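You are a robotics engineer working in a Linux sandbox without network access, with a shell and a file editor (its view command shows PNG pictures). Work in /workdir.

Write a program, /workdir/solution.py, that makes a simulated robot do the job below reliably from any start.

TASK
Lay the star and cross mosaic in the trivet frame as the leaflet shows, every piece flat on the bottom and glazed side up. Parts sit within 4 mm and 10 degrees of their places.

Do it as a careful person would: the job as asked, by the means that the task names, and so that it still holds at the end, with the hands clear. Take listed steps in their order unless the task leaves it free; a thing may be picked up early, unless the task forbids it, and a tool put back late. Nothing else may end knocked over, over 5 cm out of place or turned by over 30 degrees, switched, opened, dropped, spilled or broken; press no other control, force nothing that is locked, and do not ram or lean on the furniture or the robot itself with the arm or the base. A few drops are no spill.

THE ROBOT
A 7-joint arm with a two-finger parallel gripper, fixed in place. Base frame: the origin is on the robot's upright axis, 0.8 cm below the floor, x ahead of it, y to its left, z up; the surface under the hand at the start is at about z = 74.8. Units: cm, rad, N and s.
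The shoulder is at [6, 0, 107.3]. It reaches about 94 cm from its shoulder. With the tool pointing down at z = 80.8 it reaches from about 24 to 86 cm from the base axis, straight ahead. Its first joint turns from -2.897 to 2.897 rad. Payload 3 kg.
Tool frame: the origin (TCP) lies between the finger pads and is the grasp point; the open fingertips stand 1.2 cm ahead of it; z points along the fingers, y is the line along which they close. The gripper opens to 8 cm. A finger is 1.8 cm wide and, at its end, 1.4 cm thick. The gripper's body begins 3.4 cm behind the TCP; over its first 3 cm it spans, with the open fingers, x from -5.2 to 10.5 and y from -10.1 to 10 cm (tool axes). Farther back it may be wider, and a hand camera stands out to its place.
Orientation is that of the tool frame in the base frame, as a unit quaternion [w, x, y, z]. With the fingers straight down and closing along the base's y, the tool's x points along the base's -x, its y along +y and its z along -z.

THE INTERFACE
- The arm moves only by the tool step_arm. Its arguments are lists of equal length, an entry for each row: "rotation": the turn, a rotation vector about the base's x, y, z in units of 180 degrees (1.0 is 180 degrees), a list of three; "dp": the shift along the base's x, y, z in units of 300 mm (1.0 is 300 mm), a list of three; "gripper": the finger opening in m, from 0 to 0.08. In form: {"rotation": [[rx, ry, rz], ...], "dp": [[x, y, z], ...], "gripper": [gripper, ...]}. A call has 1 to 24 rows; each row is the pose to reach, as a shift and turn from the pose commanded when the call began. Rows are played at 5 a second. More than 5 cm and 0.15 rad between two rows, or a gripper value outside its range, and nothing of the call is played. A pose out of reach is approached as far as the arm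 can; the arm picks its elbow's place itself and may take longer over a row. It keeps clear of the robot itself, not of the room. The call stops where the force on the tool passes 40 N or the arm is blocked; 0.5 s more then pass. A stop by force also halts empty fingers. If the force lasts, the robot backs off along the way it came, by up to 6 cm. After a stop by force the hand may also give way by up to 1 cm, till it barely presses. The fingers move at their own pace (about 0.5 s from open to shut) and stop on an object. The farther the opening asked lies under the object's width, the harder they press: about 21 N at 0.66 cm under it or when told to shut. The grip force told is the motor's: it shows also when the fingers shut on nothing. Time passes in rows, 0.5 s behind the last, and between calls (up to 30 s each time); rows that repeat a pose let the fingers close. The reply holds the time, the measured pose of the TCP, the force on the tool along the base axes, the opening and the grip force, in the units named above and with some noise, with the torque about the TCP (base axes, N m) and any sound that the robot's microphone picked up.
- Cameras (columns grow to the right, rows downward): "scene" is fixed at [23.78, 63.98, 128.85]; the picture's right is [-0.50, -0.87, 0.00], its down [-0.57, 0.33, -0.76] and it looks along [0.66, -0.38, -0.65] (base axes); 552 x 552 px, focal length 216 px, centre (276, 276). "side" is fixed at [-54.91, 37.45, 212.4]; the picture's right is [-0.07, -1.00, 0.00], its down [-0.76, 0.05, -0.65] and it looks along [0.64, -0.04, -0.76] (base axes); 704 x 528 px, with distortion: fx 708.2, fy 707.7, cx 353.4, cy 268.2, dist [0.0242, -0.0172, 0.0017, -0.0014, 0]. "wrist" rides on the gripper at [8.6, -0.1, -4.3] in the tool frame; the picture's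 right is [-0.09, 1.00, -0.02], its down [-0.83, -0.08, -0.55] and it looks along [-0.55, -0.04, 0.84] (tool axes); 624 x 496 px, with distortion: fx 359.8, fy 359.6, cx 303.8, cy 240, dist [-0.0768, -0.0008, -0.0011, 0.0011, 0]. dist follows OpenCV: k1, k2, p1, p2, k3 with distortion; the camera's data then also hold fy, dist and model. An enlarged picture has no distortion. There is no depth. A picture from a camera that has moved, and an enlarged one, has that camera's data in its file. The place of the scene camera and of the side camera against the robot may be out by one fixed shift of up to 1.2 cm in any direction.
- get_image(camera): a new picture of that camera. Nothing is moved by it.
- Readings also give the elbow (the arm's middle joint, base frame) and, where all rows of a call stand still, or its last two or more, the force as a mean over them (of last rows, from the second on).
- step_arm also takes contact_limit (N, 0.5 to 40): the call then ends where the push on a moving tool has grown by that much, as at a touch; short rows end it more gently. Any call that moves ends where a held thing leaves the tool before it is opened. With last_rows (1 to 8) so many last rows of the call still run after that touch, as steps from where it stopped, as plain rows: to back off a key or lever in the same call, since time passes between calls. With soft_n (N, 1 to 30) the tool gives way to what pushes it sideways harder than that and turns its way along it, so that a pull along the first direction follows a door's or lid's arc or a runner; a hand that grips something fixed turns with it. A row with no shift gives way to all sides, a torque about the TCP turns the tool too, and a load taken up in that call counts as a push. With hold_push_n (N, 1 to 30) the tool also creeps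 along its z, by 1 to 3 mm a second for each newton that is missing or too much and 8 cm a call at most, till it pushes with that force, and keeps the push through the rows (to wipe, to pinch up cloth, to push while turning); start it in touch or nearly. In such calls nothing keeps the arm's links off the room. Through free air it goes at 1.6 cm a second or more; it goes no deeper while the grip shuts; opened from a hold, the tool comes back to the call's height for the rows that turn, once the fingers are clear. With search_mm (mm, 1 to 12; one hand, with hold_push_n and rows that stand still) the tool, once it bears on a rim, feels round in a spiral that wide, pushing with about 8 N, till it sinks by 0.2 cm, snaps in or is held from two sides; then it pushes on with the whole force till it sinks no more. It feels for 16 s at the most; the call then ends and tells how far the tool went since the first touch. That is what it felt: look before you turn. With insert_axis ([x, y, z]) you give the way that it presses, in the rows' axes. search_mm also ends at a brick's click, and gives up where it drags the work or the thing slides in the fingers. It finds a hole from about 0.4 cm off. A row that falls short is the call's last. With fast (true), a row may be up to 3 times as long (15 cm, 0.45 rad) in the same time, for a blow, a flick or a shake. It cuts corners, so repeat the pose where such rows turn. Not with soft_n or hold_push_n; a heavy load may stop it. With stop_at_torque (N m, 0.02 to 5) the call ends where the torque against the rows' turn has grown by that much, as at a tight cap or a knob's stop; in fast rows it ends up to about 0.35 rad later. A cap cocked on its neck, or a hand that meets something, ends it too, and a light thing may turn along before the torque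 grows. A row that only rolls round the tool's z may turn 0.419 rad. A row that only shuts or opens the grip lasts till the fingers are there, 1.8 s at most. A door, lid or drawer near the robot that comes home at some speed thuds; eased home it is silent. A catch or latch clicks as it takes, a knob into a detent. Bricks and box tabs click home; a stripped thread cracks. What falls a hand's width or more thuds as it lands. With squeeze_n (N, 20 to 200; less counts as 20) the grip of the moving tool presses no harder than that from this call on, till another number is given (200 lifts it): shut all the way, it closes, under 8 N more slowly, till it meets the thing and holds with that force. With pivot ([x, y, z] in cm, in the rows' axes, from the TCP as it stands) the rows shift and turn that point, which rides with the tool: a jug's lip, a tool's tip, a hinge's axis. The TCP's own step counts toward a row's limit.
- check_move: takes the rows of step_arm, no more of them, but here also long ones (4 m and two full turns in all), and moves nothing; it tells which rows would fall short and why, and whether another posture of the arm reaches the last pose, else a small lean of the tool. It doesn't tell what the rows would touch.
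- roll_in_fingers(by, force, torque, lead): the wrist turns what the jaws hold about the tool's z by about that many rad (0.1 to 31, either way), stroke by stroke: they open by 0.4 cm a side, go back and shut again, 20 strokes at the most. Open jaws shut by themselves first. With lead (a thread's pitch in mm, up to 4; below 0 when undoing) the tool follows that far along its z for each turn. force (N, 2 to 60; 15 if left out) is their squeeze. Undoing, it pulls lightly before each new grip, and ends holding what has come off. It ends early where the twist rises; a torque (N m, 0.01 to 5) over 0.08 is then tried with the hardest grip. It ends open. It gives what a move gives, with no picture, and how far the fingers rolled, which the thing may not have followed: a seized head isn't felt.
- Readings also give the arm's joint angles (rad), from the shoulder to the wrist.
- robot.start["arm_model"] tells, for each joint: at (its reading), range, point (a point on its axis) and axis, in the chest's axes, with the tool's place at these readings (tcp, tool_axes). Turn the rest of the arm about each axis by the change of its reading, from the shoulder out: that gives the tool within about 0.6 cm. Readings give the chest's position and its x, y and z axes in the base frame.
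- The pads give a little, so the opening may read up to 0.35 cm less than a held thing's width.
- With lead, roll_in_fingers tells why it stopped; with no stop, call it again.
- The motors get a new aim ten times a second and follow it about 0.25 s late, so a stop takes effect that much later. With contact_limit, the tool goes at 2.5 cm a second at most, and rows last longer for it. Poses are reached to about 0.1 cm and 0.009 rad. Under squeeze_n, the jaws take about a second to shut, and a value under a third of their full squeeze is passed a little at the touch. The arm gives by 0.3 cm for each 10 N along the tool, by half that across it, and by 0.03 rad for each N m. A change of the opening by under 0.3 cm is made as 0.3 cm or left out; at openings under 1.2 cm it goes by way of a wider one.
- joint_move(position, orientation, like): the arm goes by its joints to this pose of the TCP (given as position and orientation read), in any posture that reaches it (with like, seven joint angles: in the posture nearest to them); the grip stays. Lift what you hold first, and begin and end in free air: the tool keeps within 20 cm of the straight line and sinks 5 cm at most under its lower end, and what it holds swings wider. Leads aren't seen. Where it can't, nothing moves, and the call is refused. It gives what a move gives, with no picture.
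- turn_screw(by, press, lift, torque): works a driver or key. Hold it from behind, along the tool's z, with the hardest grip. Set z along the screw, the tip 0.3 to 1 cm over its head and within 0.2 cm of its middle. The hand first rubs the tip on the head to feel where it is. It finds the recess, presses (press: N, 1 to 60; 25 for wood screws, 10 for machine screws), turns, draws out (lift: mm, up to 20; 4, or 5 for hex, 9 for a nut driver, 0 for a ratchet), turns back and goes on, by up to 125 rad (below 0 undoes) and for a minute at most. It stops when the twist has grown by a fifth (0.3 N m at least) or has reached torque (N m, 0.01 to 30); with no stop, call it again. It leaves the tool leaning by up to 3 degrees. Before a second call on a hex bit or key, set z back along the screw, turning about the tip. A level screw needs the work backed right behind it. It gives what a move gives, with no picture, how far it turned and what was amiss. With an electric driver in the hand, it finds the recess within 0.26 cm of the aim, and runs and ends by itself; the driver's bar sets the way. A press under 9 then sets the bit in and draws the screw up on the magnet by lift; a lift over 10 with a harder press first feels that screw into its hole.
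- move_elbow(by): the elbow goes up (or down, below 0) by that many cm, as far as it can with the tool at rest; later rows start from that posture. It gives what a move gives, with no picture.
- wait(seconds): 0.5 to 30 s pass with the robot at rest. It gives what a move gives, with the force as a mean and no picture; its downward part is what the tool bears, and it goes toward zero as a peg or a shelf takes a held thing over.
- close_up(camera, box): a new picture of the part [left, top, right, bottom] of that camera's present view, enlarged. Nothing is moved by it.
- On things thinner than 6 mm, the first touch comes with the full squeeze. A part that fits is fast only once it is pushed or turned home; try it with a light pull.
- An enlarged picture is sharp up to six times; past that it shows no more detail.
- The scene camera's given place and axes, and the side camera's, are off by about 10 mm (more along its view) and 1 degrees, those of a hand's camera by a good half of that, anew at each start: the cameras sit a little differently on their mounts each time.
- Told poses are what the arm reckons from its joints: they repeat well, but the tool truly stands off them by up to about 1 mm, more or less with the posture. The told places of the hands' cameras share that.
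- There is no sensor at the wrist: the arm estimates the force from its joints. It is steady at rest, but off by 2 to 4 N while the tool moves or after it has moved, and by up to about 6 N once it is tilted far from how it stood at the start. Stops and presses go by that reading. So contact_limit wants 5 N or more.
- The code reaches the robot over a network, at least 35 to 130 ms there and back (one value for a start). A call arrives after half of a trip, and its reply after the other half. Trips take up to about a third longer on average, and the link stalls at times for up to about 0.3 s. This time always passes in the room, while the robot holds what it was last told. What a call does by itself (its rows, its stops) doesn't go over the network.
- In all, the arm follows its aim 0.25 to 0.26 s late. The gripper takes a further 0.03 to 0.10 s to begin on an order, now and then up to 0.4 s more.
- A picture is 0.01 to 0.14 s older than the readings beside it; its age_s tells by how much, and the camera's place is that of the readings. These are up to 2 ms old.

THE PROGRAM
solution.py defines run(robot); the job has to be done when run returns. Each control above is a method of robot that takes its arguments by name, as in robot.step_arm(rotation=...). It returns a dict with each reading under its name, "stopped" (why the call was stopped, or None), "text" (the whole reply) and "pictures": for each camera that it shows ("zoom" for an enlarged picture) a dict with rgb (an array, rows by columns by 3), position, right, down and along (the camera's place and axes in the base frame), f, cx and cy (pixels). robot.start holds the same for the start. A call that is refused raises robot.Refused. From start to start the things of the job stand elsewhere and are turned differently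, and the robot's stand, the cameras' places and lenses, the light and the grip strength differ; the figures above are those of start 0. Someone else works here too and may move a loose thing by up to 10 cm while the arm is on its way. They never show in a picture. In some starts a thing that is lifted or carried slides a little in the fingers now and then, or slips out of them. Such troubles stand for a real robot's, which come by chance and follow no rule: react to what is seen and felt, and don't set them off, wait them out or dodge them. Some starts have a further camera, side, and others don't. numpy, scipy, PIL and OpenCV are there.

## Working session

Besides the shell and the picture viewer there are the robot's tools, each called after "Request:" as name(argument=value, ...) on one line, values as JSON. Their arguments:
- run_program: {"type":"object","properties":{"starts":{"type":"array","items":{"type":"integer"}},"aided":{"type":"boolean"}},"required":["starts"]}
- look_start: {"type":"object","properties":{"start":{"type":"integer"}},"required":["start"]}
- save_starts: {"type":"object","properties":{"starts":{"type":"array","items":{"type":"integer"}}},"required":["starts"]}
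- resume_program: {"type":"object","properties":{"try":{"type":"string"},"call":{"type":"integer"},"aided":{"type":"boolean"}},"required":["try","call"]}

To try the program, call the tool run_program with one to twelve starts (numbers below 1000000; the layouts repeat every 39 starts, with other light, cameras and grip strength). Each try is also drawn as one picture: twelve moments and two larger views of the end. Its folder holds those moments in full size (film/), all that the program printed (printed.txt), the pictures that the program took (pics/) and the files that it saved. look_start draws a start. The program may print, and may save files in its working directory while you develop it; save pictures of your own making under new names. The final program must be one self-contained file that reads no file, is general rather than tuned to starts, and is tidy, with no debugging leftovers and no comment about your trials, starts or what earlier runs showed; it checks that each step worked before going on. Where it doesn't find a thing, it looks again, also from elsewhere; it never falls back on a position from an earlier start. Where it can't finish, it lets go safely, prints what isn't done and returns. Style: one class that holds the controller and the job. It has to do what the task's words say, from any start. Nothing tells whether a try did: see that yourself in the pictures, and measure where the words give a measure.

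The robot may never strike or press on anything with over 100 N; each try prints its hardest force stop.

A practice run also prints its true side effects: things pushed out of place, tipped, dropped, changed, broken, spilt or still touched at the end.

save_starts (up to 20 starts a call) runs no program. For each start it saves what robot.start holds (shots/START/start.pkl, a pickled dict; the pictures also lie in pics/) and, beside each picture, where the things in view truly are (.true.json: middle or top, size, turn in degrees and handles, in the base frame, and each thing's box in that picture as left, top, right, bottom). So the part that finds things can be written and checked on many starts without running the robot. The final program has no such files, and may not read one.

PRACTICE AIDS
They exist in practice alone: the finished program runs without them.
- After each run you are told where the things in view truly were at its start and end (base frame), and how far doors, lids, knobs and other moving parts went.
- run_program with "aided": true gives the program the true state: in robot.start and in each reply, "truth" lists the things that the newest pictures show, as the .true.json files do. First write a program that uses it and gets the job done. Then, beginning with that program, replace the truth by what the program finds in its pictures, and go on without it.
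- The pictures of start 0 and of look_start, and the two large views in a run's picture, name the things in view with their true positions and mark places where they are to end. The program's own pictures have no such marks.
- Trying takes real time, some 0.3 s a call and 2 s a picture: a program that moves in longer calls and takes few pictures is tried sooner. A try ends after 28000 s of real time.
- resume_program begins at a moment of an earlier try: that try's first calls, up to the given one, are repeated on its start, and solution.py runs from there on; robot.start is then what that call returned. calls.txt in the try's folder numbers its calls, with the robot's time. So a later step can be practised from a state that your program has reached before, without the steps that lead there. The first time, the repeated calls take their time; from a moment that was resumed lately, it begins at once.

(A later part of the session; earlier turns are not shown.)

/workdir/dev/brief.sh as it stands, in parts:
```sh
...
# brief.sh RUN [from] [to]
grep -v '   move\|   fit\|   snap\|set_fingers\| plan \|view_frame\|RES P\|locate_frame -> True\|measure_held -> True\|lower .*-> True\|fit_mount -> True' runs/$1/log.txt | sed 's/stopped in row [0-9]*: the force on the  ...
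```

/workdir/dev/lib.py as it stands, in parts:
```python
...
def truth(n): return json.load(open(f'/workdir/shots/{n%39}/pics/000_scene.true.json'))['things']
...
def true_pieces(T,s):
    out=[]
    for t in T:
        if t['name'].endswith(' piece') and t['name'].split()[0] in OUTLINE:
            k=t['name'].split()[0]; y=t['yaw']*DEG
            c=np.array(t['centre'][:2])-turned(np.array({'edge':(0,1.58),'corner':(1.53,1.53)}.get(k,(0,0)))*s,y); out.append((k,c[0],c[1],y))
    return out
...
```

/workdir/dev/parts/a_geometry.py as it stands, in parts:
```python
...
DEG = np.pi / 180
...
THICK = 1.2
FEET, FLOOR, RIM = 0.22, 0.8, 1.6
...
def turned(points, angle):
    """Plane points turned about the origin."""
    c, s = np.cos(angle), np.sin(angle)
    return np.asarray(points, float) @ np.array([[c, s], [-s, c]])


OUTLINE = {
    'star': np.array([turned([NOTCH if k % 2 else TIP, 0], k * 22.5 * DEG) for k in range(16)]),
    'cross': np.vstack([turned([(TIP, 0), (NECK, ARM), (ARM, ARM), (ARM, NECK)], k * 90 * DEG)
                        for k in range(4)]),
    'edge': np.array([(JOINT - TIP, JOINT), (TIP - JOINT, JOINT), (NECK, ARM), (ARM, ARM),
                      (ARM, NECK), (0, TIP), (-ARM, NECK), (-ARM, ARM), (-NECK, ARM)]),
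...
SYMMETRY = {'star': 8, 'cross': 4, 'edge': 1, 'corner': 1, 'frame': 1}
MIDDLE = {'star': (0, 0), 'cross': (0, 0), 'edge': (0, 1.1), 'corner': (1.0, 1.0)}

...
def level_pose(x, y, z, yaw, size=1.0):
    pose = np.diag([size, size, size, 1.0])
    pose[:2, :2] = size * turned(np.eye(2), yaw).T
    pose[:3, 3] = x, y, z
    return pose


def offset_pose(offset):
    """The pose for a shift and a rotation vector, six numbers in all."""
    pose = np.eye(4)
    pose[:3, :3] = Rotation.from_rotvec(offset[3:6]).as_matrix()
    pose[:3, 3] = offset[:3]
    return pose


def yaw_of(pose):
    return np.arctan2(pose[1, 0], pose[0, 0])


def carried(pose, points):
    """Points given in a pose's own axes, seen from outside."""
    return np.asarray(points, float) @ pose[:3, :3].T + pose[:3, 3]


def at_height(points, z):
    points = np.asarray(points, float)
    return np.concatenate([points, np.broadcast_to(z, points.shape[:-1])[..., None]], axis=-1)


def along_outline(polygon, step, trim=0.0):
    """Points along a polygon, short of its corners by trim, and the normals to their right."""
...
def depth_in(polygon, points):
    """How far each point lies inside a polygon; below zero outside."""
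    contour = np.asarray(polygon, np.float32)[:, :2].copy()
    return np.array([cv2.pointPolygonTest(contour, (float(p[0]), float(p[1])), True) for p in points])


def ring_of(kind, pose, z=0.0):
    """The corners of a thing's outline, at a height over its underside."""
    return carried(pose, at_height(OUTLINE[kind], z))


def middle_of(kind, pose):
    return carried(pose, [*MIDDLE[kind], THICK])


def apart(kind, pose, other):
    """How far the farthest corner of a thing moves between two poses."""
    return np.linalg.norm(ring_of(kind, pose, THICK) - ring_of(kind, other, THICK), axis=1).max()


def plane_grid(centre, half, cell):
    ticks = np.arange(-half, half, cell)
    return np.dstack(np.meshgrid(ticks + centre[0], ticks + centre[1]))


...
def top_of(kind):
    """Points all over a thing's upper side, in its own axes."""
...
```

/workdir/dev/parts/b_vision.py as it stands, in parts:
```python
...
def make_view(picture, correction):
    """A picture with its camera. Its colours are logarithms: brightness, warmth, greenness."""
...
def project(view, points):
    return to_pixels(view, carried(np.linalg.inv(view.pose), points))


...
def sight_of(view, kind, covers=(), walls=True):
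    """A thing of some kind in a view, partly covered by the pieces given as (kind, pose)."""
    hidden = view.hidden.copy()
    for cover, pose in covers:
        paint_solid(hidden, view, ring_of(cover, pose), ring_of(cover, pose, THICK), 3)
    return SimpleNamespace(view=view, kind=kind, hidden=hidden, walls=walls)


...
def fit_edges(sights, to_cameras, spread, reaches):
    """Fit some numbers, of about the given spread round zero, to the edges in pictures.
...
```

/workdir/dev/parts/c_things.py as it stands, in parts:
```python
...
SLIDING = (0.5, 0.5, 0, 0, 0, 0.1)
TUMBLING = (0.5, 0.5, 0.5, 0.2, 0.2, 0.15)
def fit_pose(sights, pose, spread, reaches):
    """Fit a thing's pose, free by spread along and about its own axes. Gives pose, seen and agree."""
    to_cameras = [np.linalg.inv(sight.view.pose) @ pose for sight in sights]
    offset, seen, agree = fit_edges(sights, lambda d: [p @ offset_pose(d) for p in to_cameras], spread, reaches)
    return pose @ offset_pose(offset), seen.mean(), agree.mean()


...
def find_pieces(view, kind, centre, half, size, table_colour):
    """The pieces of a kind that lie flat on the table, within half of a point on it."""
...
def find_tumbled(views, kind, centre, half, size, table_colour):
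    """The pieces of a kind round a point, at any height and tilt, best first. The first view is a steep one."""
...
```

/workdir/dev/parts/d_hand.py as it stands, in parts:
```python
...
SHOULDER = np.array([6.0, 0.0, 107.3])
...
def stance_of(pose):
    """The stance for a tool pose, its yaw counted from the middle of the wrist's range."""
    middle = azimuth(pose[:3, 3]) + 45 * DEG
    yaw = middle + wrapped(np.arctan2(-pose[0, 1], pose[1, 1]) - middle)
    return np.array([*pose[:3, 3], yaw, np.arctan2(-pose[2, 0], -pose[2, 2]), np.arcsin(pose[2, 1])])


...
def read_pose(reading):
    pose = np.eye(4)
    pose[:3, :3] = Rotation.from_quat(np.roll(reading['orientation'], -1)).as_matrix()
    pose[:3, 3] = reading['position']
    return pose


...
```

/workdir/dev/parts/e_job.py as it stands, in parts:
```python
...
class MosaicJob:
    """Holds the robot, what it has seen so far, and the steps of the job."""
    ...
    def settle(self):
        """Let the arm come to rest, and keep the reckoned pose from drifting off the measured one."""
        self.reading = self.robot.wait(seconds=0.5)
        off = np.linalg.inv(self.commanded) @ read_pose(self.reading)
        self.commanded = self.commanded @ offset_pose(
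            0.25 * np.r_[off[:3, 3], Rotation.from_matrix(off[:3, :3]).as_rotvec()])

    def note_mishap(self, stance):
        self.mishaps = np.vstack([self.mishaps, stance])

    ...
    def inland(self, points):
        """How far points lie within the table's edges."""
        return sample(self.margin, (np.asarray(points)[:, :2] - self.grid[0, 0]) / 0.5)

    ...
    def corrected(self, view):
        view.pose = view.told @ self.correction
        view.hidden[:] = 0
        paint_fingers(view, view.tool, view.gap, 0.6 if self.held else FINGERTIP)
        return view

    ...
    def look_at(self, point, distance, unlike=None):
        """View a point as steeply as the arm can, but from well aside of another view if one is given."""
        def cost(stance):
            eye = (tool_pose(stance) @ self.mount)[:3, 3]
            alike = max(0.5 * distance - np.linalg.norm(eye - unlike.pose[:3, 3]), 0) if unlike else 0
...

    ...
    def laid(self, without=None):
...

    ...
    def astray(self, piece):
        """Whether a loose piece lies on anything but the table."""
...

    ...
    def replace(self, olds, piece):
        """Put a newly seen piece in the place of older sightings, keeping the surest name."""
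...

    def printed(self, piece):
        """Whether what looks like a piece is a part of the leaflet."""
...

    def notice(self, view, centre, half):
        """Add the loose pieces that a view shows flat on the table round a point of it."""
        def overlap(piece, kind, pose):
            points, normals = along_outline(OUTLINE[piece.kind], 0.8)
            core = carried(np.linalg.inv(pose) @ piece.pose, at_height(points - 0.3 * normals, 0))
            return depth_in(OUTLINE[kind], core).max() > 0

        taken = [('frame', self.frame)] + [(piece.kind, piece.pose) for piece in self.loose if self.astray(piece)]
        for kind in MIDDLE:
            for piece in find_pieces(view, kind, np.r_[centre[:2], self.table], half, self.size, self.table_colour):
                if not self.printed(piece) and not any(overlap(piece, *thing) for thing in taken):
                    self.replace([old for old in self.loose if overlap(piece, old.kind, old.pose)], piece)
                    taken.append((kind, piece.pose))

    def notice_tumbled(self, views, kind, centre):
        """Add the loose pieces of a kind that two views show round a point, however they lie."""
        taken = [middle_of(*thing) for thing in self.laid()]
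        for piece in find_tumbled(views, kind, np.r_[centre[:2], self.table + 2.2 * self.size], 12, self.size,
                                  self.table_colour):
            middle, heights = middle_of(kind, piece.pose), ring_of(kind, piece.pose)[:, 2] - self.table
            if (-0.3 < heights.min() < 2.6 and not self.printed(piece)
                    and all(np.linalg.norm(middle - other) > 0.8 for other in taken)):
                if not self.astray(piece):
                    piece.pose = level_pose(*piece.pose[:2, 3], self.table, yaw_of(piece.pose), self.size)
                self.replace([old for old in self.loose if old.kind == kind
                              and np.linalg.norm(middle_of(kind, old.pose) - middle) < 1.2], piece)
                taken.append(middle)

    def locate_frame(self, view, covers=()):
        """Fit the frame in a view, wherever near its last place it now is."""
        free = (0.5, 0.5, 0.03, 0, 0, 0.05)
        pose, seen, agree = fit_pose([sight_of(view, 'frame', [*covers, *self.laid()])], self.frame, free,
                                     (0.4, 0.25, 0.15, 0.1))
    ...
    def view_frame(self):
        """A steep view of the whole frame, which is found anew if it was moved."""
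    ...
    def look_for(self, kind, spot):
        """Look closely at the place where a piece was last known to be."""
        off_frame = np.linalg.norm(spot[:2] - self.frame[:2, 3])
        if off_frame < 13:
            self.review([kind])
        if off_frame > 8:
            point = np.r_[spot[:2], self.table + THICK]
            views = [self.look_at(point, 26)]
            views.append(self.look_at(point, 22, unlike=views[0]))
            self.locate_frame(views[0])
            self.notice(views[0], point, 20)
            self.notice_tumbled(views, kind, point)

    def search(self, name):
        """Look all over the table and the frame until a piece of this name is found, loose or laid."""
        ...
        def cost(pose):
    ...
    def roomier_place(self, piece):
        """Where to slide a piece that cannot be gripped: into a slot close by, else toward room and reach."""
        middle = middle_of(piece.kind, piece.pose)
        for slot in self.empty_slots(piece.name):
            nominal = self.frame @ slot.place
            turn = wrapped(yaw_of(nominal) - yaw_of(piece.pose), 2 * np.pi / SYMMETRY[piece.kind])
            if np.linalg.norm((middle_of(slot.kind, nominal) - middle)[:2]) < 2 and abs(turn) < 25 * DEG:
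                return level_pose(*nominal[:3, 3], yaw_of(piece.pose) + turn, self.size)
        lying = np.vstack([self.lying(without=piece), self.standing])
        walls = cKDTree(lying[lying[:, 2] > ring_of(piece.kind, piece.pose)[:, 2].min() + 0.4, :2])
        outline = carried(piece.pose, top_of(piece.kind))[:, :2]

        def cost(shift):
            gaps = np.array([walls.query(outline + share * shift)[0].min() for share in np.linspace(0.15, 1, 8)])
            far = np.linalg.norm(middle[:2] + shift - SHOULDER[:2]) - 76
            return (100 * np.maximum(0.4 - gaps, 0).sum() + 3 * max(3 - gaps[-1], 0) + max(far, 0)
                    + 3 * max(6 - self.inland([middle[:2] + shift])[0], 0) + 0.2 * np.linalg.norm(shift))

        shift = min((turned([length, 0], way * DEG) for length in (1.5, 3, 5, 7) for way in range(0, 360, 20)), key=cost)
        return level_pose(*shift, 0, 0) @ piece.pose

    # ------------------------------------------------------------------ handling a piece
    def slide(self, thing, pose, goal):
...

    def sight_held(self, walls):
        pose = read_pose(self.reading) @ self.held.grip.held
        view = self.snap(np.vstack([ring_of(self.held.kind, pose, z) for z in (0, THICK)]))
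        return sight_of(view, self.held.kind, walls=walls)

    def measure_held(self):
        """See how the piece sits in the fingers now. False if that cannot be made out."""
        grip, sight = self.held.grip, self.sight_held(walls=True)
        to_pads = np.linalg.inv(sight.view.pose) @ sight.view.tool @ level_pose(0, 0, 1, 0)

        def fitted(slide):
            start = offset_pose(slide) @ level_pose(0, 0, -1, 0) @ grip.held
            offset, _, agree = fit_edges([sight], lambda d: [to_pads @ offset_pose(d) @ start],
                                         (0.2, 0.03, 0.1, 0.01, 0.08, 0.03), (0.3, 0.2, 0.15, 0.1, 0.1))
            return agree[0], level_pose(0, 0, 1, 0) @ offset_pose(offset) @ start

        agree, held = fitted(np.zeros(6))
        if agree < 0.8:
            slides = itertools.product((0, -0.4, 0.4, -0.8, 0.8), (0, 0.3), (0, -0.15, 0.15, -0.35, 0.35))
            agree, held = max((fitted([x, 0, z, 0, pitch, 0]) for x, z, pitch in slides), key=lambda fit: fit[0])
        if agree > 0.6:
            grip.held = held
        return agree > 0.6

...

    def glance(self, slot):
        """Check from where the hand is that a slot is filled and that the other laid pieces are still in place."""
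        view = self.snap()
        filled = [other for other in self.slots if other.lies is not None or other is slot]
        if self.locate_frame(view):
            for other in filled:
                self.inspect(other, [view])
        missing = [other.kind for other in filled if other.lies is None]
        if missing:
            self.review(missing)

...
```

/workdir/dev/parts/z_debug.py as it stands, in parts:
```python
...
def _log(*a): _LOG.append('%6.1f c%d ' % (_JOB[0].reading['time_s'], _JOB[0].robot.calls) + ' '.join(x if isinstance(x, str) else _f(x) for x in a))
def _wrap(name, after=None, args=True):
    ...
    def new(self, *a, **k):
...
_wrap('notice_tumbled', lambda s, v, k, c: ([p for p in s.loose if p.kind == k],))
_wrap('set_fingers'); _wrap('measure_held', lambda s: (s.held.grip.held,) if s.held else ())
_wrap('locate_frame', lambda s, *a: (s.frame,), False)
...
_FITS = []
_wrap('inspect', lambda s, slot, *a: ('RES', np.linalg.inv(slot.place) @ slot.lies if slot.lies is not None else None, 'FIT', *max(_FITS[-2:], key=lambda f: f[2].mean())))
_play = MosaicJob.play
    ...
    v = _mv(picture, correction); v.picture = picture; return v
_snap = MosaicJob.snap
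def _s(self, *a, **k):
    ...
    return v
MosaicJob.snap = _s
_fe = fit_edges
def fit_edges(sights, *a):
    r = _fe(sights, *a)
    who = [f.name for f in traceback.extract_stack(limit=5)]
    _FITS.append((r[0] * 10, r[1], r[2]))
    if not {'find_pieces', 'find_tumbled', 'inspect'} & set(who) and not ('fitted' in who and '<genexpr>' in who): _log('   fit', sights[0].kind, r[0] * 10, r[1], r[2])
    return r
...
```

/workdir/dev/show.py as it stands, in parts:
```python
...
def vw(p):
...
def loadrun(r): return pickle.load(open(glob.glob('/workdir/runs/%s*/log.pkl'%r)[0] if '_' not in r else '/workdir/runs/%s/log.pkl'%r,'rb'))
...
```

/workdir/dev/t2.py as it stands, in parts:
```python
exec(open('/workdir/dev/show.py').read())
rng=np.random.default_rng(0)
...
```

```bash
cd /workdir && cat > dev/edit.py <<'EOF'
import re
def swap_method(path, name, new, indent='    '):
    s=open(path).read()
    m=re.search(r'^%sdef %s\(.*?(?=^%s(def |# ---|@)|^\S|\Z)'%(indent,name,indent), s, re.S|re.M) if indent else re.search(r'^def %s\(.*?\n(?=^\S|\Z)'%name, s, re.S|re.M)
    assert m, name
    old=m.group(0); tail=old[len(old.rstrip('\n')):]
    open(path,'w').write(s[:m.start()]+(new.strip('\n')+tail if new.strip() else '')+s[m.end():])
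def sub(path, old, new):
    s=open(path).read(); assert s.count(old)==1,(s.count(old),old); open(path,'w').write(s.replace(old,new))
J='/workdir/dev/parts/e_job.py'; Z='/workdir/dev/parts/z_debug.py'; C='/workdir/dev/parts/c_things.py'; B='/workdir/dev/parts/b_vision.py'; D='/workdir/dev/parts/d_hand.py'; A='/workdir/dev/parts/a_geometry.py'
EOF
python3 - <<'EOF'
exec(open('/workdir/dev/edit.py').read())
swap_method(J,'snap','''
    def snap(self):
        self.settle()
        return self.view_of(self.robot.get_image(camera='wrist')['pictures']['wrist'])

    def zoom(self, points):
        """A view from the resting hand's camera, enlarged round some points."""
        whole = make_view(self.robot.start['pictures']['wrist'], self.correction)
        whole.pose = read_pose(self.reading) @ self.mount @ self.correction
        pixels, extent = project(whole, points), np.array(whole.hidden.shape[::-1])
        half = extent / 2 * np.clip((np.ptp(pixels, axis=0) / extent).max() + 0.1, 0.2, 1)
        middle = np.clip((pixels.min(axis=0) + pixels.max(axis=0)) / 2, half, extent - half)
        box = np.r_[middle - half, middle + half].round().astype(int).tolist()
        return self.view_of(self.robot.close_up(camera='wrist', box=box)['pictures']['zoom'])

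    def view_of(self, picture):
        view = make_view(picture, self.correction)
        view.tool, view.gap = view.told @ np.linalg.inv(self.mount), self.reading['finger_gap']
        return self.corrected(view)
''')
swap_method(J,'notice_tumbled','''
    def notice_tumbled(self, views, kind, centre):
        """Add the missing pieces of a kind that two views show round a point, however they lie."""
        self.loose = [piece for piece in self.loose if piece.kind != kind or not self.astray(piece)
                      or np.linalg.norm(piece.pose[:2, 3] - centre[:2]) > 9]
        for piece in find_tumbled(views, kind, np.r_[centre[:2], self.table + 2.2 * self.size], 12, self.size,
                                  self.table_colour):
            known = [middle_of(*thing) for thing in self.pieces() if thing[0] == kind]
            foot = ring_of(kind, piece.pose)
            if (len(known) >= COUNT[kind] or self.printed(piece) or not -0.4 < foot[:, 2].min() - self.table < 2.6
                    or any(np.linalg.norm(middle_of(kind, piece.pose) - other) < 0.9 for other in known)):
                continue
            lying = self.lying(near=foot[0])
            bed = lying[depth_in(foot, lying) > 0.1, 2].max(initial=self.table)
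            if np.abs(foot[:, 2] - bed).max() < 0.55:
                piece.pose = level_pose(*carried(piece.pose, [0, 0, THICK])[:2], bed, yaw_of(piece.pose), self.size)
            self.loose.append(piece)
''')
swap_method(J,'lying','''
    def pieces(self, without=None):
        return self.laid(without) + [(piece.kind, piece.pose) for piece in self.loose if piece is not without]

    def lying(self, without=None, near=None):
        """Points on top of the frame and the pieces, but for one piece or slot."""
        points = np.vstack([carried(pose, top_of(kind)) for kind, pose in [('frame', self.frame), *self.pieces(without)]])
        return points if near is None else points[np.linalg.norm(points[:, :2] - near[:2], axis=1) < 15]
''')
sub(A,"MIDDLE = {","COUNT = {'star': 4, 'cross': 1, 'edge': 4, 'corner': 4}\nMIDDLE = {")
swap_method(J,'inspect','''
    def sight_slot(self, slot):
        """An enlarged view of a slot, its camera placed in the frame's own axes."""
        view = self.zoom(ring_of(slot.kind, self.frame @ slot.place, THICK))
        view.pose = np.linalg.inv(self.frame) @ view.pose
        return sight_of(view, slot.kind, walls=False)

    @staticmethod
    def inspect(slot, sights):
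        """Note how a piece lies in a slot. False if none is seen there or, given two sights, it isn't flat."""
        pose, seen, agree = max((fit_pose(sights, slot.place, SLIDING if len(sights) == 1 else TUMBLING, reaches)
                                 for reaches in ((0.2, 0.15, 0.1), (0.45, 0.3, 0.2, 0.1))), key=lambda fit: fit[2])
        flat = np.abs(ring_of(slot.kind, pose)[:, 2] - FLOOR).max() < 0.35
        there = seen > 0.6 and agree > 0.62 and flat and apart(slot.kind, pose, slot.place) < 0.7
        if there:
            slot.lies = level_pose(*carried(pose, [0, 0, THICK])[:2], FLOOR, yaw_of(pose))
        return there
''')
swap_method(J,'review','''
    def review(self, kind=None):
        """Check every slot from two sides, and look round the frame for missing pieces of a kind."""
        views = [self.view_frame()]
        sights = [self.sight_slot(slot) for slot in self.slots]
        views.append(self.look_at(carried(self.frame, [0, 0, RIM]), 22, unlike=views[0]))
        self.locate_frame(views[1])
        unseen = [slot for slot, sight in zip(self.slots, sights)
                  if not self.inspect(slot, [sight, self.sight_slot(slot)]) and slot.lies is not None]
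        self.notice(views[0], self.frame[:3, 3], 20)
        if kind:
            self.notice_tumbled(views, kind, self.frame[:3, 3])
        for slot in unseen:
            if not any(overlap((slot.kind, self.frame @ slot.lies), (piece.kind, piece.pose), -0.5)
                       for piece in self.loose):
                slot.lies = None
                for view in views:
                    self.note_mishap(stance_of(view.tool))
''')
sub(J,"            self.review([kind])\n        if off_frame > 8","            self.review(kind)\n        if off_frame > 8")
sub(J,"        self.review([kind])\n        for radius","        self.review(kind)\n        for radius")
swap_method(J,'notice','''
    def notice(self, view, centre, half):
        """Add the loose pieces that a view shows flat on the table round a point of it."""
        taken = [('frame', self.frame)] + [(piece.kind, piece.pose) for piece in self.loose if self.astray(piece)]
        for kind in COUNT:
            for piece in find_pieces(view, kind, np.r_[centre[:2], self.table], half, self.size, self.table_colour):
                seen = kind, piece.pose
                if not self.printed(piece) and not any(overlap(seen, thing) for thing in taken):
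                    self.replace([old for old in self.loose if overlap(seen, (old.kind, old.pose))], piece)
                    taken.append(seen)
''')
sub(A,"def plane_grid(",'''def overlap(thing, other, depth=0.3):
    """Whether a thing, as (kind, pose), lies over or under another by more than some depth."""
    points, normals = along_outline(OUTLINE[thing[0]], 0.8)
    core = carried(np.linalg.inv(other[1]) @ thing[1], at_height(points - depth * normals, 0))
    return depth_in(OUTLINE[other[0]], core).max() > 0


def plane_grid(''')
swap_method(J,'glance','''
    def glance(self, slot):
        """Check from where the hand is, else from two other places, how a piece lies in a slot."""
        if not (self.locate_frame(self.snap(), [(slot.kind, self.frame @ slot.place)])
                and self.inspect(slot, [self.sight_slot(slot)])):
            slot.lies = None
            self.review(slot.kind)
''')
swap_method(J,'sight_held','''
    def sight_held(self, walls):
        self.settle()
        pose = read_pose(self.reading) @ self.held.grip.held
        view = self.zoom(np.vstack([ring_of(self.held.kind, pose, z) for z in (0, THICK)]))
        return sight_of(view, self.held.kind, walls=walls)
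''')
swap_method(J,'measure_held','''
    def measure_held(self):
        """See how the piece sits in the fingers now. False if that cannot be made out."""
        grip, sight = self.held.grip, self.sight_held(walls=True)
        to_pads = np.linalg.inv(sight.view.pose) @ sight.view.tool @ level_pose(0, 0, 1, 0)
        fits = []
        for aside, down, pitch in itertools.product((0, -0.4, 0.4), (0, 0.3), (0, -0.2, 0.2, -0.4, 0.4)):
            start = offset_pose([aside, 0, down, 0, pitch, 0]) @ level_pose(0, 0, -1, 0) @ grip.held
            offset, _, agree = fit_edges([sight], lambda d: [to_pads @ offset_pose(d) @ start],
                                         (0.07 + abs(aside) / 2, 0.03, 0.15, 0.01, 0.1, 0.03),
                                         (0.35, 0.25, 0.2, 0.2, 0.15, 0.1))
            unlikely = 0.15 * abs(aside) + 0.1 * down + 0.1 * abs(pitch)
            fits.append((agree[0] - unlikely, level_pose(0, 0, 1, 0) @ offset_pose(offset) @ start))
        agree, held = max(fits, key=lambda fit: fit[0])
        if agree > 0.58:
            grip.held = held
        return agree > 0.58
''')
s=open(J).read()
old=s[s.index("        def cost(shift):\n            gaps"):s.index("        return level_pose(*shift, 0, 0) @ piece.pose")]
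sub(J,old,'''        def cost(shift):
            length = np.linalg.norm(shift)
            gaps = np.array([walls.query(outline + way * shift / length)[0].min() for way in np.arange(length, 0.1, -0.5)])
            far = np.linalg.norm(middle[:2] + shift - SHOULDER[:2]) - 76
            return (100 * np.maximum(0.4 - gaps, 0).sum() + 3 * max(3 - gaps[0], 0) + max(far, 0)
                    + 3 * max(6 - self.inland([middle[:2] + shift])[0], 0) + 0.2 * length)

        shift = min((turned([length, 0], way * DEG) for length in (0.5, 1.5, 3, 5, 7) for way in range(0, 360, 20)),
                    key=cost)
''')
# debug tail
s=open(Z).read()
s=s.replace("_snap = MosaicJob.snap","_snap = MosaicJob.view_of").replace("MosaicJob.snap = _s","MosaicJob.view_of = _s")
a=s.index("_wrap('inspect'"); b=s.index("_play = ")
s=s[:a]+'''_insp = MosaicJob.inspect
def _i(slot, sights):
    r = _insp(slot, sights); f = max(_FITS[-2:], key=lambda f: f[2].mean())
    dz = np.abs(ring_of(slot.kind, offset_pose(f[0] / 10))[:, 2]).max()
    _log('inspect', slot.name, str(next(i for i, x in enumerate(_JOB[0].slots) if x is slot)), [s.view for s in sights], 'RES', 'P' if r else 'None' if slot.lies is not None or len(sights) == 1 else 'Pempty', 'dz', dz, 'FIT', *f)
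    return r
MosaicJob.inspect = staticmethod(_i)
'''+s[b:]
s=s.replace("and not ('fitted' in who and '<genexpr>' in who)","and 'measure_held' not in who")
s=s.replace("_wrap('measure_held', lambda s: (s.held.grip.held,) if s.held else ())","_wrap('measure_held', lambda s: (s.held.grip.held, max(f[2][0] for f in _FITS[-30:]), _FITS[-30][2]) if s.held else ())")
open(Z,'w').write(s)
EOF
dev/mk.sh; python3 -m pyflakes solution.py 2>/dev/null | head; grep -n "snap(.\+)" dev/parts/e_job.py; python3 -c "import solution"
```

```text
1558 ../solution.py
128:    def snap(self):
729:        if not (self.locate_frame(self.snap(), [(slot.kind, self.frame @ slot.place)])
```

```bash
cd /workdir && cat > dev/t3.py <<'EOF'
# survey detections offline
exec(open('/workdir/dev/show.py').read())
import re
_fp=fit_pose; AG=[]
def fit_pose(*a):
    r=_fp(*a); AG.append((a[0][0].kind,r)); return r
for r in sys.argv[1:]:
    P,S=loadrun(r); L=open(f'/workdir/runs/{r}/log.txt').read(); n=int(r.split('start')[1])
    seg=L[:L.index(' survey ')]; seg=seg[seg.rindex('fit_mount'):] if 'fit_mount' in seg else seg
    ids=[int(x) for x in re.findall(r'snap view(\d+)',seg)]; P=[P[i] for i in ids]
    job=MosaicJob.__new__(MosaicJob); vars(job).update(S); job.frame=P[0]['frame']; job.slots=[]
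    T=true_pieces(_t['things'] if isinstance(_t:=P[0]['truth'] or truth(n),dict) else truth(n),job.size); T=true_pieces(truth(n),job.size)
    cnt=np.zeros(len(T),int); fp=[]; best=np.zeros(len(T)); fbest=0
    for p in P:
        v=vw(p); job.loose=[]; AG.clear(); job.notice(v,p['tool'][:3,3],36)
        for q in job.loose:
            d=[np.hypot(t[1]-q.pose[0,3],t[2]-q.pose[1,3])+9*(t[0]!=q.kind) for t in T]
            if min(d)<0.8: cnt[np.argmin(d)]+=1
            else: fp.append((q.kind,q.pose[:2,3].round()))
        for k,(pose,seen,ag) in AG:
            d=[np.hypot(t[1]-pose[0,3],t[2]-pose[1,3])+9*(t[0]!=k) for t in T]
            if min(d)<0.8 and seen>0.85: best[np.argmin(d)]=max(best[np.argmin(d)],ag)
    print(r,len(P),cnt,'minbest %.2f'%best.min(),fp); del P,S
EOF
(python3 dev/t3.py 014_start9 014_start10 014_start11 014_start13 014_start14 016_start7 > /tmp/a.txt 2>&1 &  python3 dev/t3.py 013_start0 013_start2 013_start4 013_start5 014_start15 014_start16 > /tmp/b.txt 2>&1; wait); cat /tmp/a.txt /tmp/b.txt
```

```text
014_start9 5 [3 3 2 3 3 3 2 3 3 3 3 3 3] minbest 0.92 []
014_start10 5 [2 3 2 2 3 3 3 3 3 1 3 4 2] minbest 0.95 []
014_start11 5 [3 3 2 3 2 3 2 3 2 2 2 3 3] minbest 0.85 []
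014_start13 5 [3 2 3 3 3 2 0 3 3 0 0 3 3] minbest 0.00 []
014_start14 5 [2 3 3 2 3 4 3 3 2 2 3 3 3] minbest 0.82 []
016_start7 8 [2 4 4 5 1 5 5 5 3 5 5 6 2] minbest 0.93 []
013_start0 5 [2 3 2 3 3 2 3 3 2 2 1 3 3] minbest 0.88 []
013_start2 5 [3 2 2 2 2 3 2 3 3 2 3 3 2] minbest 0.89 []
013_start4 5 [3 2 3 3 3 4 2 3 2 3 3 2 2] minbest 0.86 []
013_start5 5 [3 3 2 3 3 2 3 2 3 3 4 3 2] minbest 0.78 []
014_start15 5 [3 3 2 2 3 3 3 2 2 3 3 3 3] minbest 0.89 []
014_start16 5 [2 3 4 2 2 2 3 3 3 3 3 3 2] minbest 0.78 []
```

Request:
run_program(starts=[1,3,7,8,17,18,19,21,23,24], aided=true)

```text
start 1: the program ran to its end; ended at 880 s after 881 calls; force stops 0; side effects: none; picture: runs/017_start1/film.png
truly, at the start (base frame, cm): trivet frame middle [71.5, 33.3, 75.7], turned -24.0 degrees; corner piece middle [49.3, 64.9, 75.5], turned 103.0 degrees; edge piece middle [56.0, 39.7, 75.5], turned 96.0 degrees; star piece middle [89.0, 11.9, 75.5], turned -71.0 degrees; corner piece middle [77.1, -0.1, 75.5], turned 11.0 degrees; edge piece middle [67.1, 55.3, 75.5], turned 162.0 degrees; star piece middle [34.9, 36.2, 75.5], turned -144.0 degrees; corner piece middle [34.3, 47.0, 75.5], turned 30.0 degrees; edge piece middle [78.2, 8.7, 75.5], turned 56.0 degrees; star piece middle [52.9, 57.2, 75.5], turned 120.0 degrees; corner piece middle [57.2, 19.9, 75.5], turned 78.0 degrees; edge piece middle [84.2, 18.5, 75.5], turned 86.0 degrees; star piece middle [49.1, 36.4, 75.5], turned -129.0 degrees; cross piece middle [51.7, 25.2, 75.5], turned -158.0 degrees; number five tile middle [23.4, 56.8, 79.7], turned -37.0 degrees; sprig tile middle [17.5, 61.2, 79.7], turned -37.0 degrees
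truly, at the end (base frame, cm): trivet frame middle [71.5, 33.3, 75.7], turned -24.0 degrees; corner piece middle [66.1, 34.1, 76.3], turned -24.0 degrees; edge piece middle [70.9, 32.0, 76.3], turned -24.0 degrees; star piece middle [77.5, 38.4, 76.3], turned -69.0 degrees; corner piece middle [70.3, 43.5, 76.3], turned -115.0 degrees; edge piece middle [75.1, 41.4, 76.3], turned 156.0 degrees; star piece middle [74.7, 32.2, 76.3], turned 156.0 degrees; corner piece middle [79.8, 39.4, 76.3], turned 156.0 degrees; edge piece middle [68.3, 38.7, 76.3], turned -114.0 degrees; star piece middle [68.6, 35.0, 76.3], turned 66.0 degrees; corner piece middle [75.6, 30.0, 76.3], turned 65.0 degrees; edge piece middle [77.7, 34.6, 76.3], turned 66.0 degrees; star piece middle [71.4, 41.2, 76.3], turned -114.0 degrees; cross piece middle [73.0, 36.7, 76.3], turned 156.0 degrees; leaflet middle [91.3, 57.1, 87.4], turned -40.0 degrees
All pieces lie flat, at most 1.3 mm off their places.
worst mm/dz/deg [1.3 0.2 1. ]
cpu 48 pics 375 stops 2

start 3: the program ran to its end; ended at 809 s after 919 calls; force stops 0; side effects: none; picture: runs/017_start3/film.png
truly, at the start (base frame, cm): trivet frame middle [70.3, 17.3, 74.4], turned -54.0 degrees; corner piece middle [57.9, 35.2, 74.2], turned 92.0 degrees; edge piece middle [43.1, 48.0, 74.2], turned 98.0 degrees; star piece middle [62.3, 46.1, 74.2], turned 43.0 degrees; corner piece middle [83.5, 25.5, 74.2], turned -114.0 degrees; edge piece middle [67.4, 36.6, 74.2], turned 176.0 degrees; star piece middle [51.6, 11.2, 74.2], turned 105.0 degrees; corner piece middle [31.6, 35.1, 74.2], turned -18.0 degrees; edge piece middle [51.9, 41.3, 74.2], turned 29.0 degrees; star piece middle [75.7, -8.9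, 74.2], turned -172.0 degrees; corner piece middle [62.1, 0.3, 74.2], turned 134.0 degrees; edge piece middle [92.4, 13.1, 74.2], turned -81.0 degrees; star piece middle [46.1, 27.8, 74.2], turned -7.0 degrees; cross piece middle [94.2, 3.7, 74.2], turned -108.0 degrees
truly, at the end (base frame, cm): trivet frame middle [70.3, 17.3, 74.4], turned -54.0 degrees; corner piece middle [72.2, 12.5, 75.0], turned 34.0 degrees; edge piece middle [69.2, 16.5, 75.0], turned -54.0 degrees; star piece middle [77.8, 18.7, 75.0], turned 81.0 degrees; corner piece middle [74.3, 26.5, 75.0], turned -144.0 degrees; edge piece middle [70.2, 23.4, 75.0], turned -143.0 degrees; star piece middle [73.9, 24.1, 75.0], turned 82.0 degrees; corner piece middle [66.2, 20.4, 75.0], turned -53.0 degrees; edge piece middle [76.2, 15.4, 75.0], turned 36.0 degrees; star piece middle [68.6, 20.2, 75.0], turned 171.0 degrees; corner piece middle [80.3, 18.4, 75.0], turned 124.0 degrees; edge piece middle [77.2, 22.3, 75.0], turned 126.0 degrees; star piece middle [72.5, 14.9, 75.0], turned 37.0 degrees; cross piece middle [73.2, 19.5, 75.0], turned -144.0 degrees; leaflet middle [93.0, 41.5, 87.6], turned -49.0 degrees
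All pieces lie flat, at most 1.1 mm off their places.
worst mm/dz/deg [1.4 0.5 2. ]
cpu 51 pics 438 stops 2

start 7: the program ran to its end; ended at 774 s after 780 calls; force stops 0; side effects: none; picture: runs/017_start7/film.png
truly, at the start (base frame, cm): trivet frame middle [60.2, 33.2, 74.0], turned -50.0 degrees; corner piece middle [52.1, 58.7, 73.8], turned 2.0 degrees; edge piece middle [45.2, 66.6, 73.8], turned 143.0 degrees; star piece middle [25.5, 54.0, 73.8], turned -67.0 degrees; corner piece middle [51.7, 12.5, 73.8], turned 120.0 degrees; edge piece middle [92.4, 18.2, 73.8], turned -54.0 degrees; star piece middle [59.8, 9.0, 73.8], turned -110.0 degrees; corner piece middle [65.4, 16.9, 73.8], turned 28.0 degrees; edge piece middle [36.0, 62.0, 73.8], turned 84.0 degrees; star piece middle [76.8, 11.9, 73.8], turned 68.0 degrees; corner piece middle [31.8, 40.6, 73.8], turned -51.0 degrees; edge piece middle [20.4, 49.3, 73.8], turned -82.0 degrees; star piece middle [40.5, 39.6, 73.8], turned 43.0 degrees; cross piece middle [68.9, 1.0, 73.8], turned -144.0 degrees
truly, at the end (base frame, cm): trivet frame middle [60.2, 33.2, 74.0], turned -50.0 degrees; corner piece middle [62.4, 28.6, 74.6], turned 40.0 degrees; edge piece middle [66.2, 31.8, 74.6], turned 40.0 degrees; star piece middle [58.4, 35.9, 74.6], turned 175.0 degrees; corner piece middle [69.9, 35.0, 74.6], turned 130.0 degrees; edge piece middle [66.7, 38.7, 74.6], turned 130.0 degrees; star piece middle [63.4, 40.1, 74.6], turned -140.0 degrees; corner piece middle [63.5, 42.5, 74.6], turned -140.0 degrees; edge piece middle [59.2, 32.3, 74.6], turned -50.0 degrees; star piece middle [67.6, 35.2, 74.6], turned 86.0 degrees; corner piece middle [56.0, 35.9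, 74.6], turned -50.0 degrees; edge piece middle [59.7, 39.3, 74.6], turned -140.0 degrees; star piece middle [62.7, 31.0, 74.6], turned 40.0 degrees; cross piece middle [63.0, 35.5, 74.6], turned -50.0 degrees; leaflet middle [83.1, 51.8, 85.8], turned -36.0 degrees
All pieces lie flat, at most 1.6 mm off their places.
worst mm/dz/deg [2.2 0.3 1. ]
cpu 43 pics 332 stops 4

start 8: the program ran to its end; ended at 681 s after 700 calls; force stops 0; side effects: none; picture: runs/017_start8/film.png
truly, at the start (base frame, cm): trivet frame middle [51.6, 24.0, 74.4], turned -34.0 degrees; corner piece middle [44.8, 11.3, 74.2], turned 35.0 degrees; edge piece middle [26.9, 36.2, 74.2], turned 70.0 degrees; star piece middle [22.8, 27.4, 74.2], turned 134.0 degrees; corner piece middle [78.6, 12.4, 74.2], turned -33.0 degrees; edge piece middle [46.7, 41.7, 74.2], turned 91.0 degrees; star piece middle [64.3, -1.3, 74.2], turned 71.0 degrees; corner piece middle [51.2, 7.6, 74.2], turned 162.0 degrees; edge piece middle [59.1, 13.1, 74.2], turned 41.0 degrees; star piece middle [71.0, 21.3, 74.2], turned 151.0 degrees; corner piece middle [50.8, 1.5, 74.2], turned 88.0 degrees; edge piece middle [13.9, 45.0, 74.2], turned 8.0 degrees; star piece middle [61.5, 6.6, 74.2], turned 41.0 degrees; cross piece middle [76.9, -4.2, 74.2], turned -82.0 degrees; leaflet middle [73.3, 48.8, 87.9], turned -44.0 degrees
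truly, at the end (base frame, cm): trivet frame middle [51.6, 24.0, 74.4], turned -34.0 degrees; corner piece middle [46.9, 25.4, 75.0], turned -35.0 degrees; edge piece middle [50.9, 23.0, 75.0], turned -34.0 degrees; star piece middle [57.6, 27.6, 75.0], turned -169.0 degrees; corner piece middle [52.2, 33.1, 75.0], turned -124.0 degrees; edge piece middle [49.6, 29.3, 75.0], turned -124.0 degrees; star piece middle [52.6, 31.0, 75.0], turned 56.0 degrees; corner piece middle [59.7, 28.0, 75.0], turned 146.0 degrees; edge piece middle [57.2, 24.2, 75.0], turned 56.0 degrees; star piece middle [49.3, 26.0, 75.0], turned -169.0 degrees; corner piece middle [54.6, 20.3, 75.0], turned 58.0 degrees; edge piece middle [55.9, 30.5, 75.0], turned 146.0 degrees; star piece middle [54.2, 22.6, 75.0], turned 146.0 degrees; cross piece middle [53.3, 26.8, 75.0], turned -124.0 degrees; leaflet middle [73.3, 48.8, 87.9], turned -44.0 degrees
All pieces lie flat, at most 2.0 mm off their places.
worst mm/dz/deg [1.9 0.2 2. ]
cpu 36 pics 301 stops 2

start 17: the program ran to its end; ended at 663 s after 605 calls; force stops 0; side effects: none; picture: runs/017_start17/film.png
truly, at the start (base frame, cm): trivet frame middle [54.9, 37.5, 74.1], turned -37.0 degrees; corner piece middle [38.5, 41.6, 73.9], turned -29.0 degrees; edge piece middle [22.6, 45.6, 73.9], turned -12.0 degrees; star piece middle [42.3, 55.7, 73.9], turned 166.0 degrees; corner piece middle [74.1, 26.2, 73.9], turned 40.0 degrees; edge piece middle [31.6, 37.1, 73.9], turned -160.0 degrees; star piece middle [50.7, 71.0, 73.9], turned 130.0 degrees; corner piece middle [38.7, 27.2, 73.9], turned -39.0 degrees; edge piece middle [57.0, 21.9, 73.9], turned 137.0 degrees; star piece middle [67.8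, 17.2, 73.9], turned -83.0 degrees; corner piece middle [78.6, 30.3, 73.9], turned 144.0 degrees; edge piece middle [51.8, 17.0, 73.9], turned -58.0 degrees; star piece middle [45.5, 48.8, 73.9], turned -69.0 degrees; cross piece middle [60.4, 9.4, 73.9], turned 157.0 degrees
truly, at the end (base frame, cm): trivet frame middle [54.9, 37.5, 74.1], turned -37.0 degrees; corner piece middle [57.9, 33.6, 74.7], turned 54.0 degrees; edge piece middle [54.1, 36.4, 74.7], turned -37.0 degrees; star piece middle [52.6, 39.5, 74.7], turned 143.0 degrees; corner piece middle [63.6, 41.3, 74.7], turned 143.0 degrees; edge piece middle [53.2, 43.1, 74.7], turned -126.0 degrees; star piece middle [57.6, 35.9, 74.7], turned -172.0 degrees; corner piece middle [50.3, 39.3, 74.7], turned -37.0 degrees; edge piece middle [59.8, 44.1, 74.7], turned 144.0 degrees; star piece middle [61.3, 40.9, 74.7], turned -82.0 degrees; corner piece middle [55.9, 46.9, 74.7], turned -127.0 degrees; edge piece middle [60.7, 37.4, 74.7], turned 54.0 degrees; star piece middle [56.3, 44.5, 74.7], turned -81.0 degrees; cross piece middle [57.0, 40.3, 74.7], turned -127.0 degrees; leaflet middle [77.5, 55.8, 85.8], turned -50.0 degrees
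All pieces lie flat, at most 2.0 mm off their places.
worst mm/dz/deg [1.4 0.3 1. ]
cpu 37 pics 217 stops 2

start 18: the program ran to its end; ended at 731 s after 588 calls; force stops 0; side effects: none; picture: runs/017_start18/film.png
truly, at the start (base frame, cm): trivet frame middle [63.0, 30.7, 75.2], turned -55.0 degrees; corner piece middle [56.2, 46.8, 75.0], turned -157.0 degrees; edge piece middle [56.0, 11.2, 75.0], turned -78.0 degrees; star piece middle [77.4, 7.0, 75.0], turned 27.0 degrees; corner piece middle [77.6, 20.8, 75.0], turned 105.0 degrees; edge piece middle [91.5, 10.0, 75.0], turned 62.0 degrees; star piece middle [39.6, 48.8, 75.0], turned -156.0 degrees; corner piece middle [36.4, 35.5, 75.0], turned 32.0 degrees; edge piece middle [86.7, 28.2, 75.0], turned 49.0 degrees; star piece middle [68.7, 13.4, 75.0], turned 102.0 degrees; corner piece middle [63.5, 65.1, 75.0], turned -42.0 degrees; edge piece middle [86.1, 17.4, 75.0], turned -152.0 degrees; star piece middle [49.8, 40.2, 75.0], turned 94.0 degrees; cross piece middle [38.5, 59.7, 75.0], turned -64.0 degrees; number five tile middle [15.2, 59.9, 79.3], turned -46.0 degrees; thumb nut middle [22.0, 64.3, 75.0], turned -22.0 degrees
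truly, at the end (base frame, cm): trivet frame middle [63.0, 30.7, 75.2], turned -55.0 degrees; corner piece middle [64.8, 25.7, 75.8], turned 36.0 degrees; edge piece middle [61.8, 29.9, 75.8], turned -55.0 degrees; star piece middle [70.5, 32.0, 75.8], turned 36.0 degrees; corner piece middle [72.9, 31.5, 75.8], turned 125.0 degrees; edge piece middle [68.8, 28.7, 75.8], turned 35.0 degrees; star piece middle [66.7, 37.3, 75.8], turned 80.0 degrees; corner piece middle [58.8, 33.9, 75.8], turned -55.0 degrees; edge piece middle [70.0, 35.7, 75.8], turned 126.0 degrees; star piece middle [61.3, 33.6, 75.8], turned 125.0 degrees; corner piece middle [67.0, 39.8, 75.8], turned -144.0 degrees; edge piece middle [63.0, 36.8, 75.8], turned -145.0 degrees; star piece middle [65.1, 28.3, 75.8], turned -9.0 degrees; cross piece middle [65.8, 32.8, 75.8], turned 35.0 degrees; leaflet middle [92.0, 51.4, 88.3], turned -46.0 degrees
All pieces lie flat, at most 1.6 mm off their places.
worst mm/dz/deg [1.9 0.4 1. ]
cpu 31 pics 168 stops 3

start 19: the program ran to its end; ended at 823 s after 743 calls; force stops 0; side effects: none; picture: runs/017_start19/film.png
truly, at the start (base frame, cm): trivet frame middle [65.8, 15.1, 74.2], turned -53.0 degrees; corner piece middle [39.9, 51.5, 74.0], turned 37.0 degrees; edge piece middle [52.4, 23.3, 74.0], turned -64.0 degrees; star piece middle [66.1, 43.7, 74.0], turned -11.0 degrees; corner piece middle [83.6, 9.2, 74.0], turned -178.0 degrees; edge piece middle [42.1, 32.9, 74.0], turned 70.0 degrees; star piece middle [52.0, 37.8, 74.0], turned 175.0 degrees; corner piece middle [85.9, -4.9, 74.0], turned 108.0 degrees; edge piece middle [87.5, 22.4, 74.0], turned -108.0 degrees; star piece middle [74.8, 32.5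, 74.0], turned 174.0 degrees; corner piece middle [76.0, 6.7, 74.0], turned -13.0 degrees; edge piece middle [82.4, -14.8, 74.0], turned -95.0 degrees; star piece middle [30.4, 47.1, 74.0], turned 69.0 degrees; cross piece middle [42.4, 21.7, 74.0], turned 76.0 degrees; number five tile middle [17.8, 46.4, 77.9], turned -49.0 degrees; sprig tile middle [13.3, 51.6, 77.9], turned -49.0 degrees
truly, at the end (base frame, cm): trivet frame middle [65.8, 15.1, 74.2], turned -53.0 degrees; corner piece middle [61.4, 18.3, 74.9], turned -53.0 degrees; edge piece middle [65.7, 21.5, 74.9], turned -143.0 degrees; star piece middle [73.7, 16.7, 74.9], turned -53.0 degrees; corner piece middle [76.2, 16.4, 74.9], turned 128.0 degrees; edge piece middle [64.7, 14.2, 74.9], turned -53.0 degrees; star piece middle [68.1, 12.6, 74.9], turned 172.0 degrees; corner piece middle [69.9, 24.7, 74.9], turned -144.0 degrees; edge piece middle [72.9, 20.5, 74.9], turned 126.0 degrees; star piece middle [64.0, 18.0, 74.9], turned 127.0 degrees; corner piece middle [67.8, 10.1, 74.9], turned 37.0 degrees; edge piece middle [72.0, 13.3, 74.9], turned 37.0 degrees; star piece middle [69.6, 22.2, 74.9], turned -53.0 degrees; cross piece middle [68.8, 17.4, 74.9], turned -53.0 degrees; leaflet middle [96.8, 43.4, 87.0], turned -44.0 degrees
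All pieces lie flat, at most 2.6 mm off their places.
worst mm/dz/deg [1.2 0.1 1. ]
cpu 42 pics 272 stops 4

start 21: the program ran to its end; ended at 701 s after 719 calls; force stops 0; side effects: none; picture: runs/017_start21/film.png
truly, at the start (base frame, cm): trivet frame middle [54.4, 26.5, 74.3], turned -64.0 degrees; corner piece middle [47.9, 35.2, 74.1], turned 119.0 degrees; edge piece middle [70.9, 1.9, 74.1], turned 113.0 degrees; star piece middle [24.2, 54.6, 74.1], turned -119.0 degrees; corner piece middle [60.4, -5.1, 74.1], turned 178.0 degrees; edge piece middle [74.3, 7.9, 74.1], turned -9.0 degrees; star piece middle [47.0, 11.4, 74.1], turned 38.0 degrees; corner piece middle [48.3, 47.0, 74.1], turned 5.0 degrees; edge piece middle [57.1, 52.9, 74.1], turned -91.0 degrees; star piece middle [59.0, 9.1, 74.1], turned -115.0 degrees; corner piece middle [34.0, 32.5, 74.1], turned 16.0 degrees; edge piece middle [54.7, 40.1, 74.1], turned -129.0 degrees; star piece middle [39.6, 51.9, 74.1], turned 68.0 degrees; cross piece middle [67.8, 41.1, 74.1], turned 169.0 degrees; number five tile middle [13.3, 58.8, 78.6], turned -50.0 degrees; sprig tile middle [8.4, 64.7, 78.6], turned -50.0 degrees
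truly, at the end (base frame, cm): trivet frame middle [54.4, 26.5, 74.3], turned -64.0 degrees; corner piece middle [63.6, 25.8, 74.9], turned 115.0 degrees; edge piece middle [55.5, 32.2, 74.9], turned -154.0 degrees; star piece middle [53.3, 29.4, 74.9], turned 115.0 degrees; corner piece middle [59.6, 34.3, 74.9], turned -154.0 degrees; edge piece middle [53.3, 26.1, 74.9], turned -65.0 degrees; star piece middle [58.9, 32.0, 74.9], turned 26.0 degrees; corner piece middle [51.2, 30.2, 74.9], turned -64.0 degrees; edge piece middle [59.3, 23.8, 74.9], turned 26.0 degrees; star piece middle [61.5, 26.5, 74.9], turned -155.0 degrees; corner piece middle [55.2, 21.7, 74.9], turned 26.0 degrees; edge piece middle [61.5, 29.9, 74.9], turned 116.0 degrees; star piece middle [56.0, 23.9, 74.9], turned 26.0 degrees; cross piece middle [57.4, 28.0, 74.9], turned -155.0 degrees; leaflet middle [86.0, 45.3, 86.4], turned -56.0 degrees
All pieces lie flat, at most 1.5 mm off their places.
worst mm/dz/deg [1.6 0.4 1. ]
cpu 39 pics 323 stops 1

start 23: the program ran to its end; ended at 714 s after 710 calls; force stops 0; side effects: none; picture: runs/017_start23/film.png
truly, at the start (base frame, cm): trivet frame middle [63.3, 33.2, 75.7], turned -147.0 degrees; corner piece middle [39.2, 38.3, 75.5], turned 24.0 degrees; edge piece middle [32.7, 26.0, 75.5], turned 139.0 degrees; star piece middle [71.1, 11.2, 75.5], turned -43.0 degrees; corner piece middle [41.7, 54.1, 75.5], turned 7.0 degrees; edge piece middle [76.9, 19.7, 75.5], turned 52.0 degrees; star piece middle [21.4, 44.5, 75.5], turned -126.0 degrees; corner piece middle [55.9, 18.6, 75.5], turned -38.0 degrees; edge piece middle [57.1, 5.1, 75.5], turned 117.0 degrees; star piece middle [22.8, 56.6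, 75.5], turned 49.0 degrees; corner piece middle [26.0, 49.4, 75.5], turned -46.0 degrees; edge piece middle [49.4, 24.5, 75.5], turned -18.0 degrees; star piece middle [66.1, 2.6, 75.5], turned 115.0 degrees; cross piece middle [48.7, 14.1, 75.5], turned -145.0 degrees
truly, at the end (base frame, cm): trivet frame middle [63.3, 33.2, 75.7], turned -147.0 degrees; corner piece middle [71.6, 28.9, 76.3], turned 124.0 degrees; edge piece middle [62.6, 34.2, 76.3], turned -147.0 degrees; star piece middle [64.2, 26.1, 76.3], turned -57.0 degrees; corner piece middle [66.5, 36.7, 76.3], turned -147.0 degrees; edge piece middle [67.7, 26.5, 76.3], turned 34.0 degrees; star piece middle [69.4, 29.5, 76.3], turned 123.0 degrees; corner piece middle [63.8, 23.8, 76.3], turned 34.0 degrees; edge piece middle [68.8, 32.8, 76.3], turned 123.0 degrees; star piece middle [66.0, 34.6, 76.3], turned -57.0 degrees; corner piece middle [58.5, 31.7, 76.3], turned -57.0 degrees; edge piece middle [61.3, 27.8, 76.3], turned -57.0 degrees; star piece middle [60.8, 31.2, 76.3], turned 124.0 degrees; cross piece middle [65.2, 30.4, 76.3], turned 123.0 degrees; leaflet middle [80.5, 51.2, 88.6], turned -43.0 degrees
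All pieces lie flat, at most 2.0 mm off their places.
worst mm/dz/deg [2.  0.6 1. ]
cpu 42 pics 287 stops 1

start 24: the program ran to its end; ended at 1023 s after 1009 calls; force stops 0; side effects: none; picture: runs/017_start24/film.png
truly, at the start (base frame, cm): trivet frame middle [53.2, 34.4, 74.1], turned 151.0 degrees; corner piece middle [80.9, 24.4, 73.8], turned 60.0 degrees; edge piece middle [40.7, 46.0, 73.8], turned -42.0 degrees; star piece middle [28.6, 50.8, 73.8], turned -85.0 degrees; corner piece middle [48.1, 10.1, 73.8], turned -47.0 degrees; edge piece middle [51.4, 68.8, 73.8], turned -14.0 degrees; star piece middle [56.4, 4.3, 73.8], turned -112.0 degrees; corner piece middle [19.6, 37.2, 73.8], turned 126.0 degrees; edge piece middle [33.2, 33.7, 73.8], turned -142.0 degrees; star piece middle [30.2, 40.0, 73.8], turned -156.0 degrees; corner piece middle [39.4, 63.5, 73.8], turned 100.0 degrees; edge piece middle [67.2, 2.8, 73.8], turned -26.0 degrees; star piece middle [61.6, 13.4, 73.8], turned -136.0 degrees; cross piece middle [44.2, 15.1, 73.8], turned -147.0 degrees; number five tile middle [5.6, 58.5, 78.2], turned -30.0 degrees; sprig tile middle [-0.9, 62.3, 78.2], turned -30.0 degrees
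truly, at the end (base frame, cm): trivet frame middle [53.2, 34.4, 74.1], turned 151.0 degrees; corner piece middle [49.4, 38.2, 74.7], turned -119.0 degrees; edge piece middle [49.0, 26.6, 74.7], turned -29.0 degrees; star piece middle [56.0, 32.5, 74.7], turned -74.0 degrees; corner piece middle [58.4, 33.1, 74.7], turned 151.0 degrees; edge piece middle [53.9, 35.6, 74.7], turned 151.0 degrees; star piece middle [52.7, 26.6, 74.7], turned 151.0 degrees; corner piece middle [44.5, 29.3, 74.7], turned -29.0 degrees; edge piece middle [55.9, 28.7, 74.7], turned 61.0 degrees; star piece middle [46.8, 29.8, 74.7], turned -164.0 degrees; corner piece middle [53.5, 24.2, 74.7], turned 61.0 degrees; edge piece middle [46.9, 33.7, 74.7], turned -119.0 degrees; star piece middle [50.1, 35.8, 74.7], turned 151.0 degrees; cross piece middle [51.4, 31.1, 74.7], turned 151.0 degrees; leaflet middle [76.8, 48.5, 85.9], turned -44.0 degrees
All pieces lie flat, at most 1.7 mm off their places.
worst mm/dz/deg [1.8 0.2 0. ]
cpu 64 pics 433 stops 3
```

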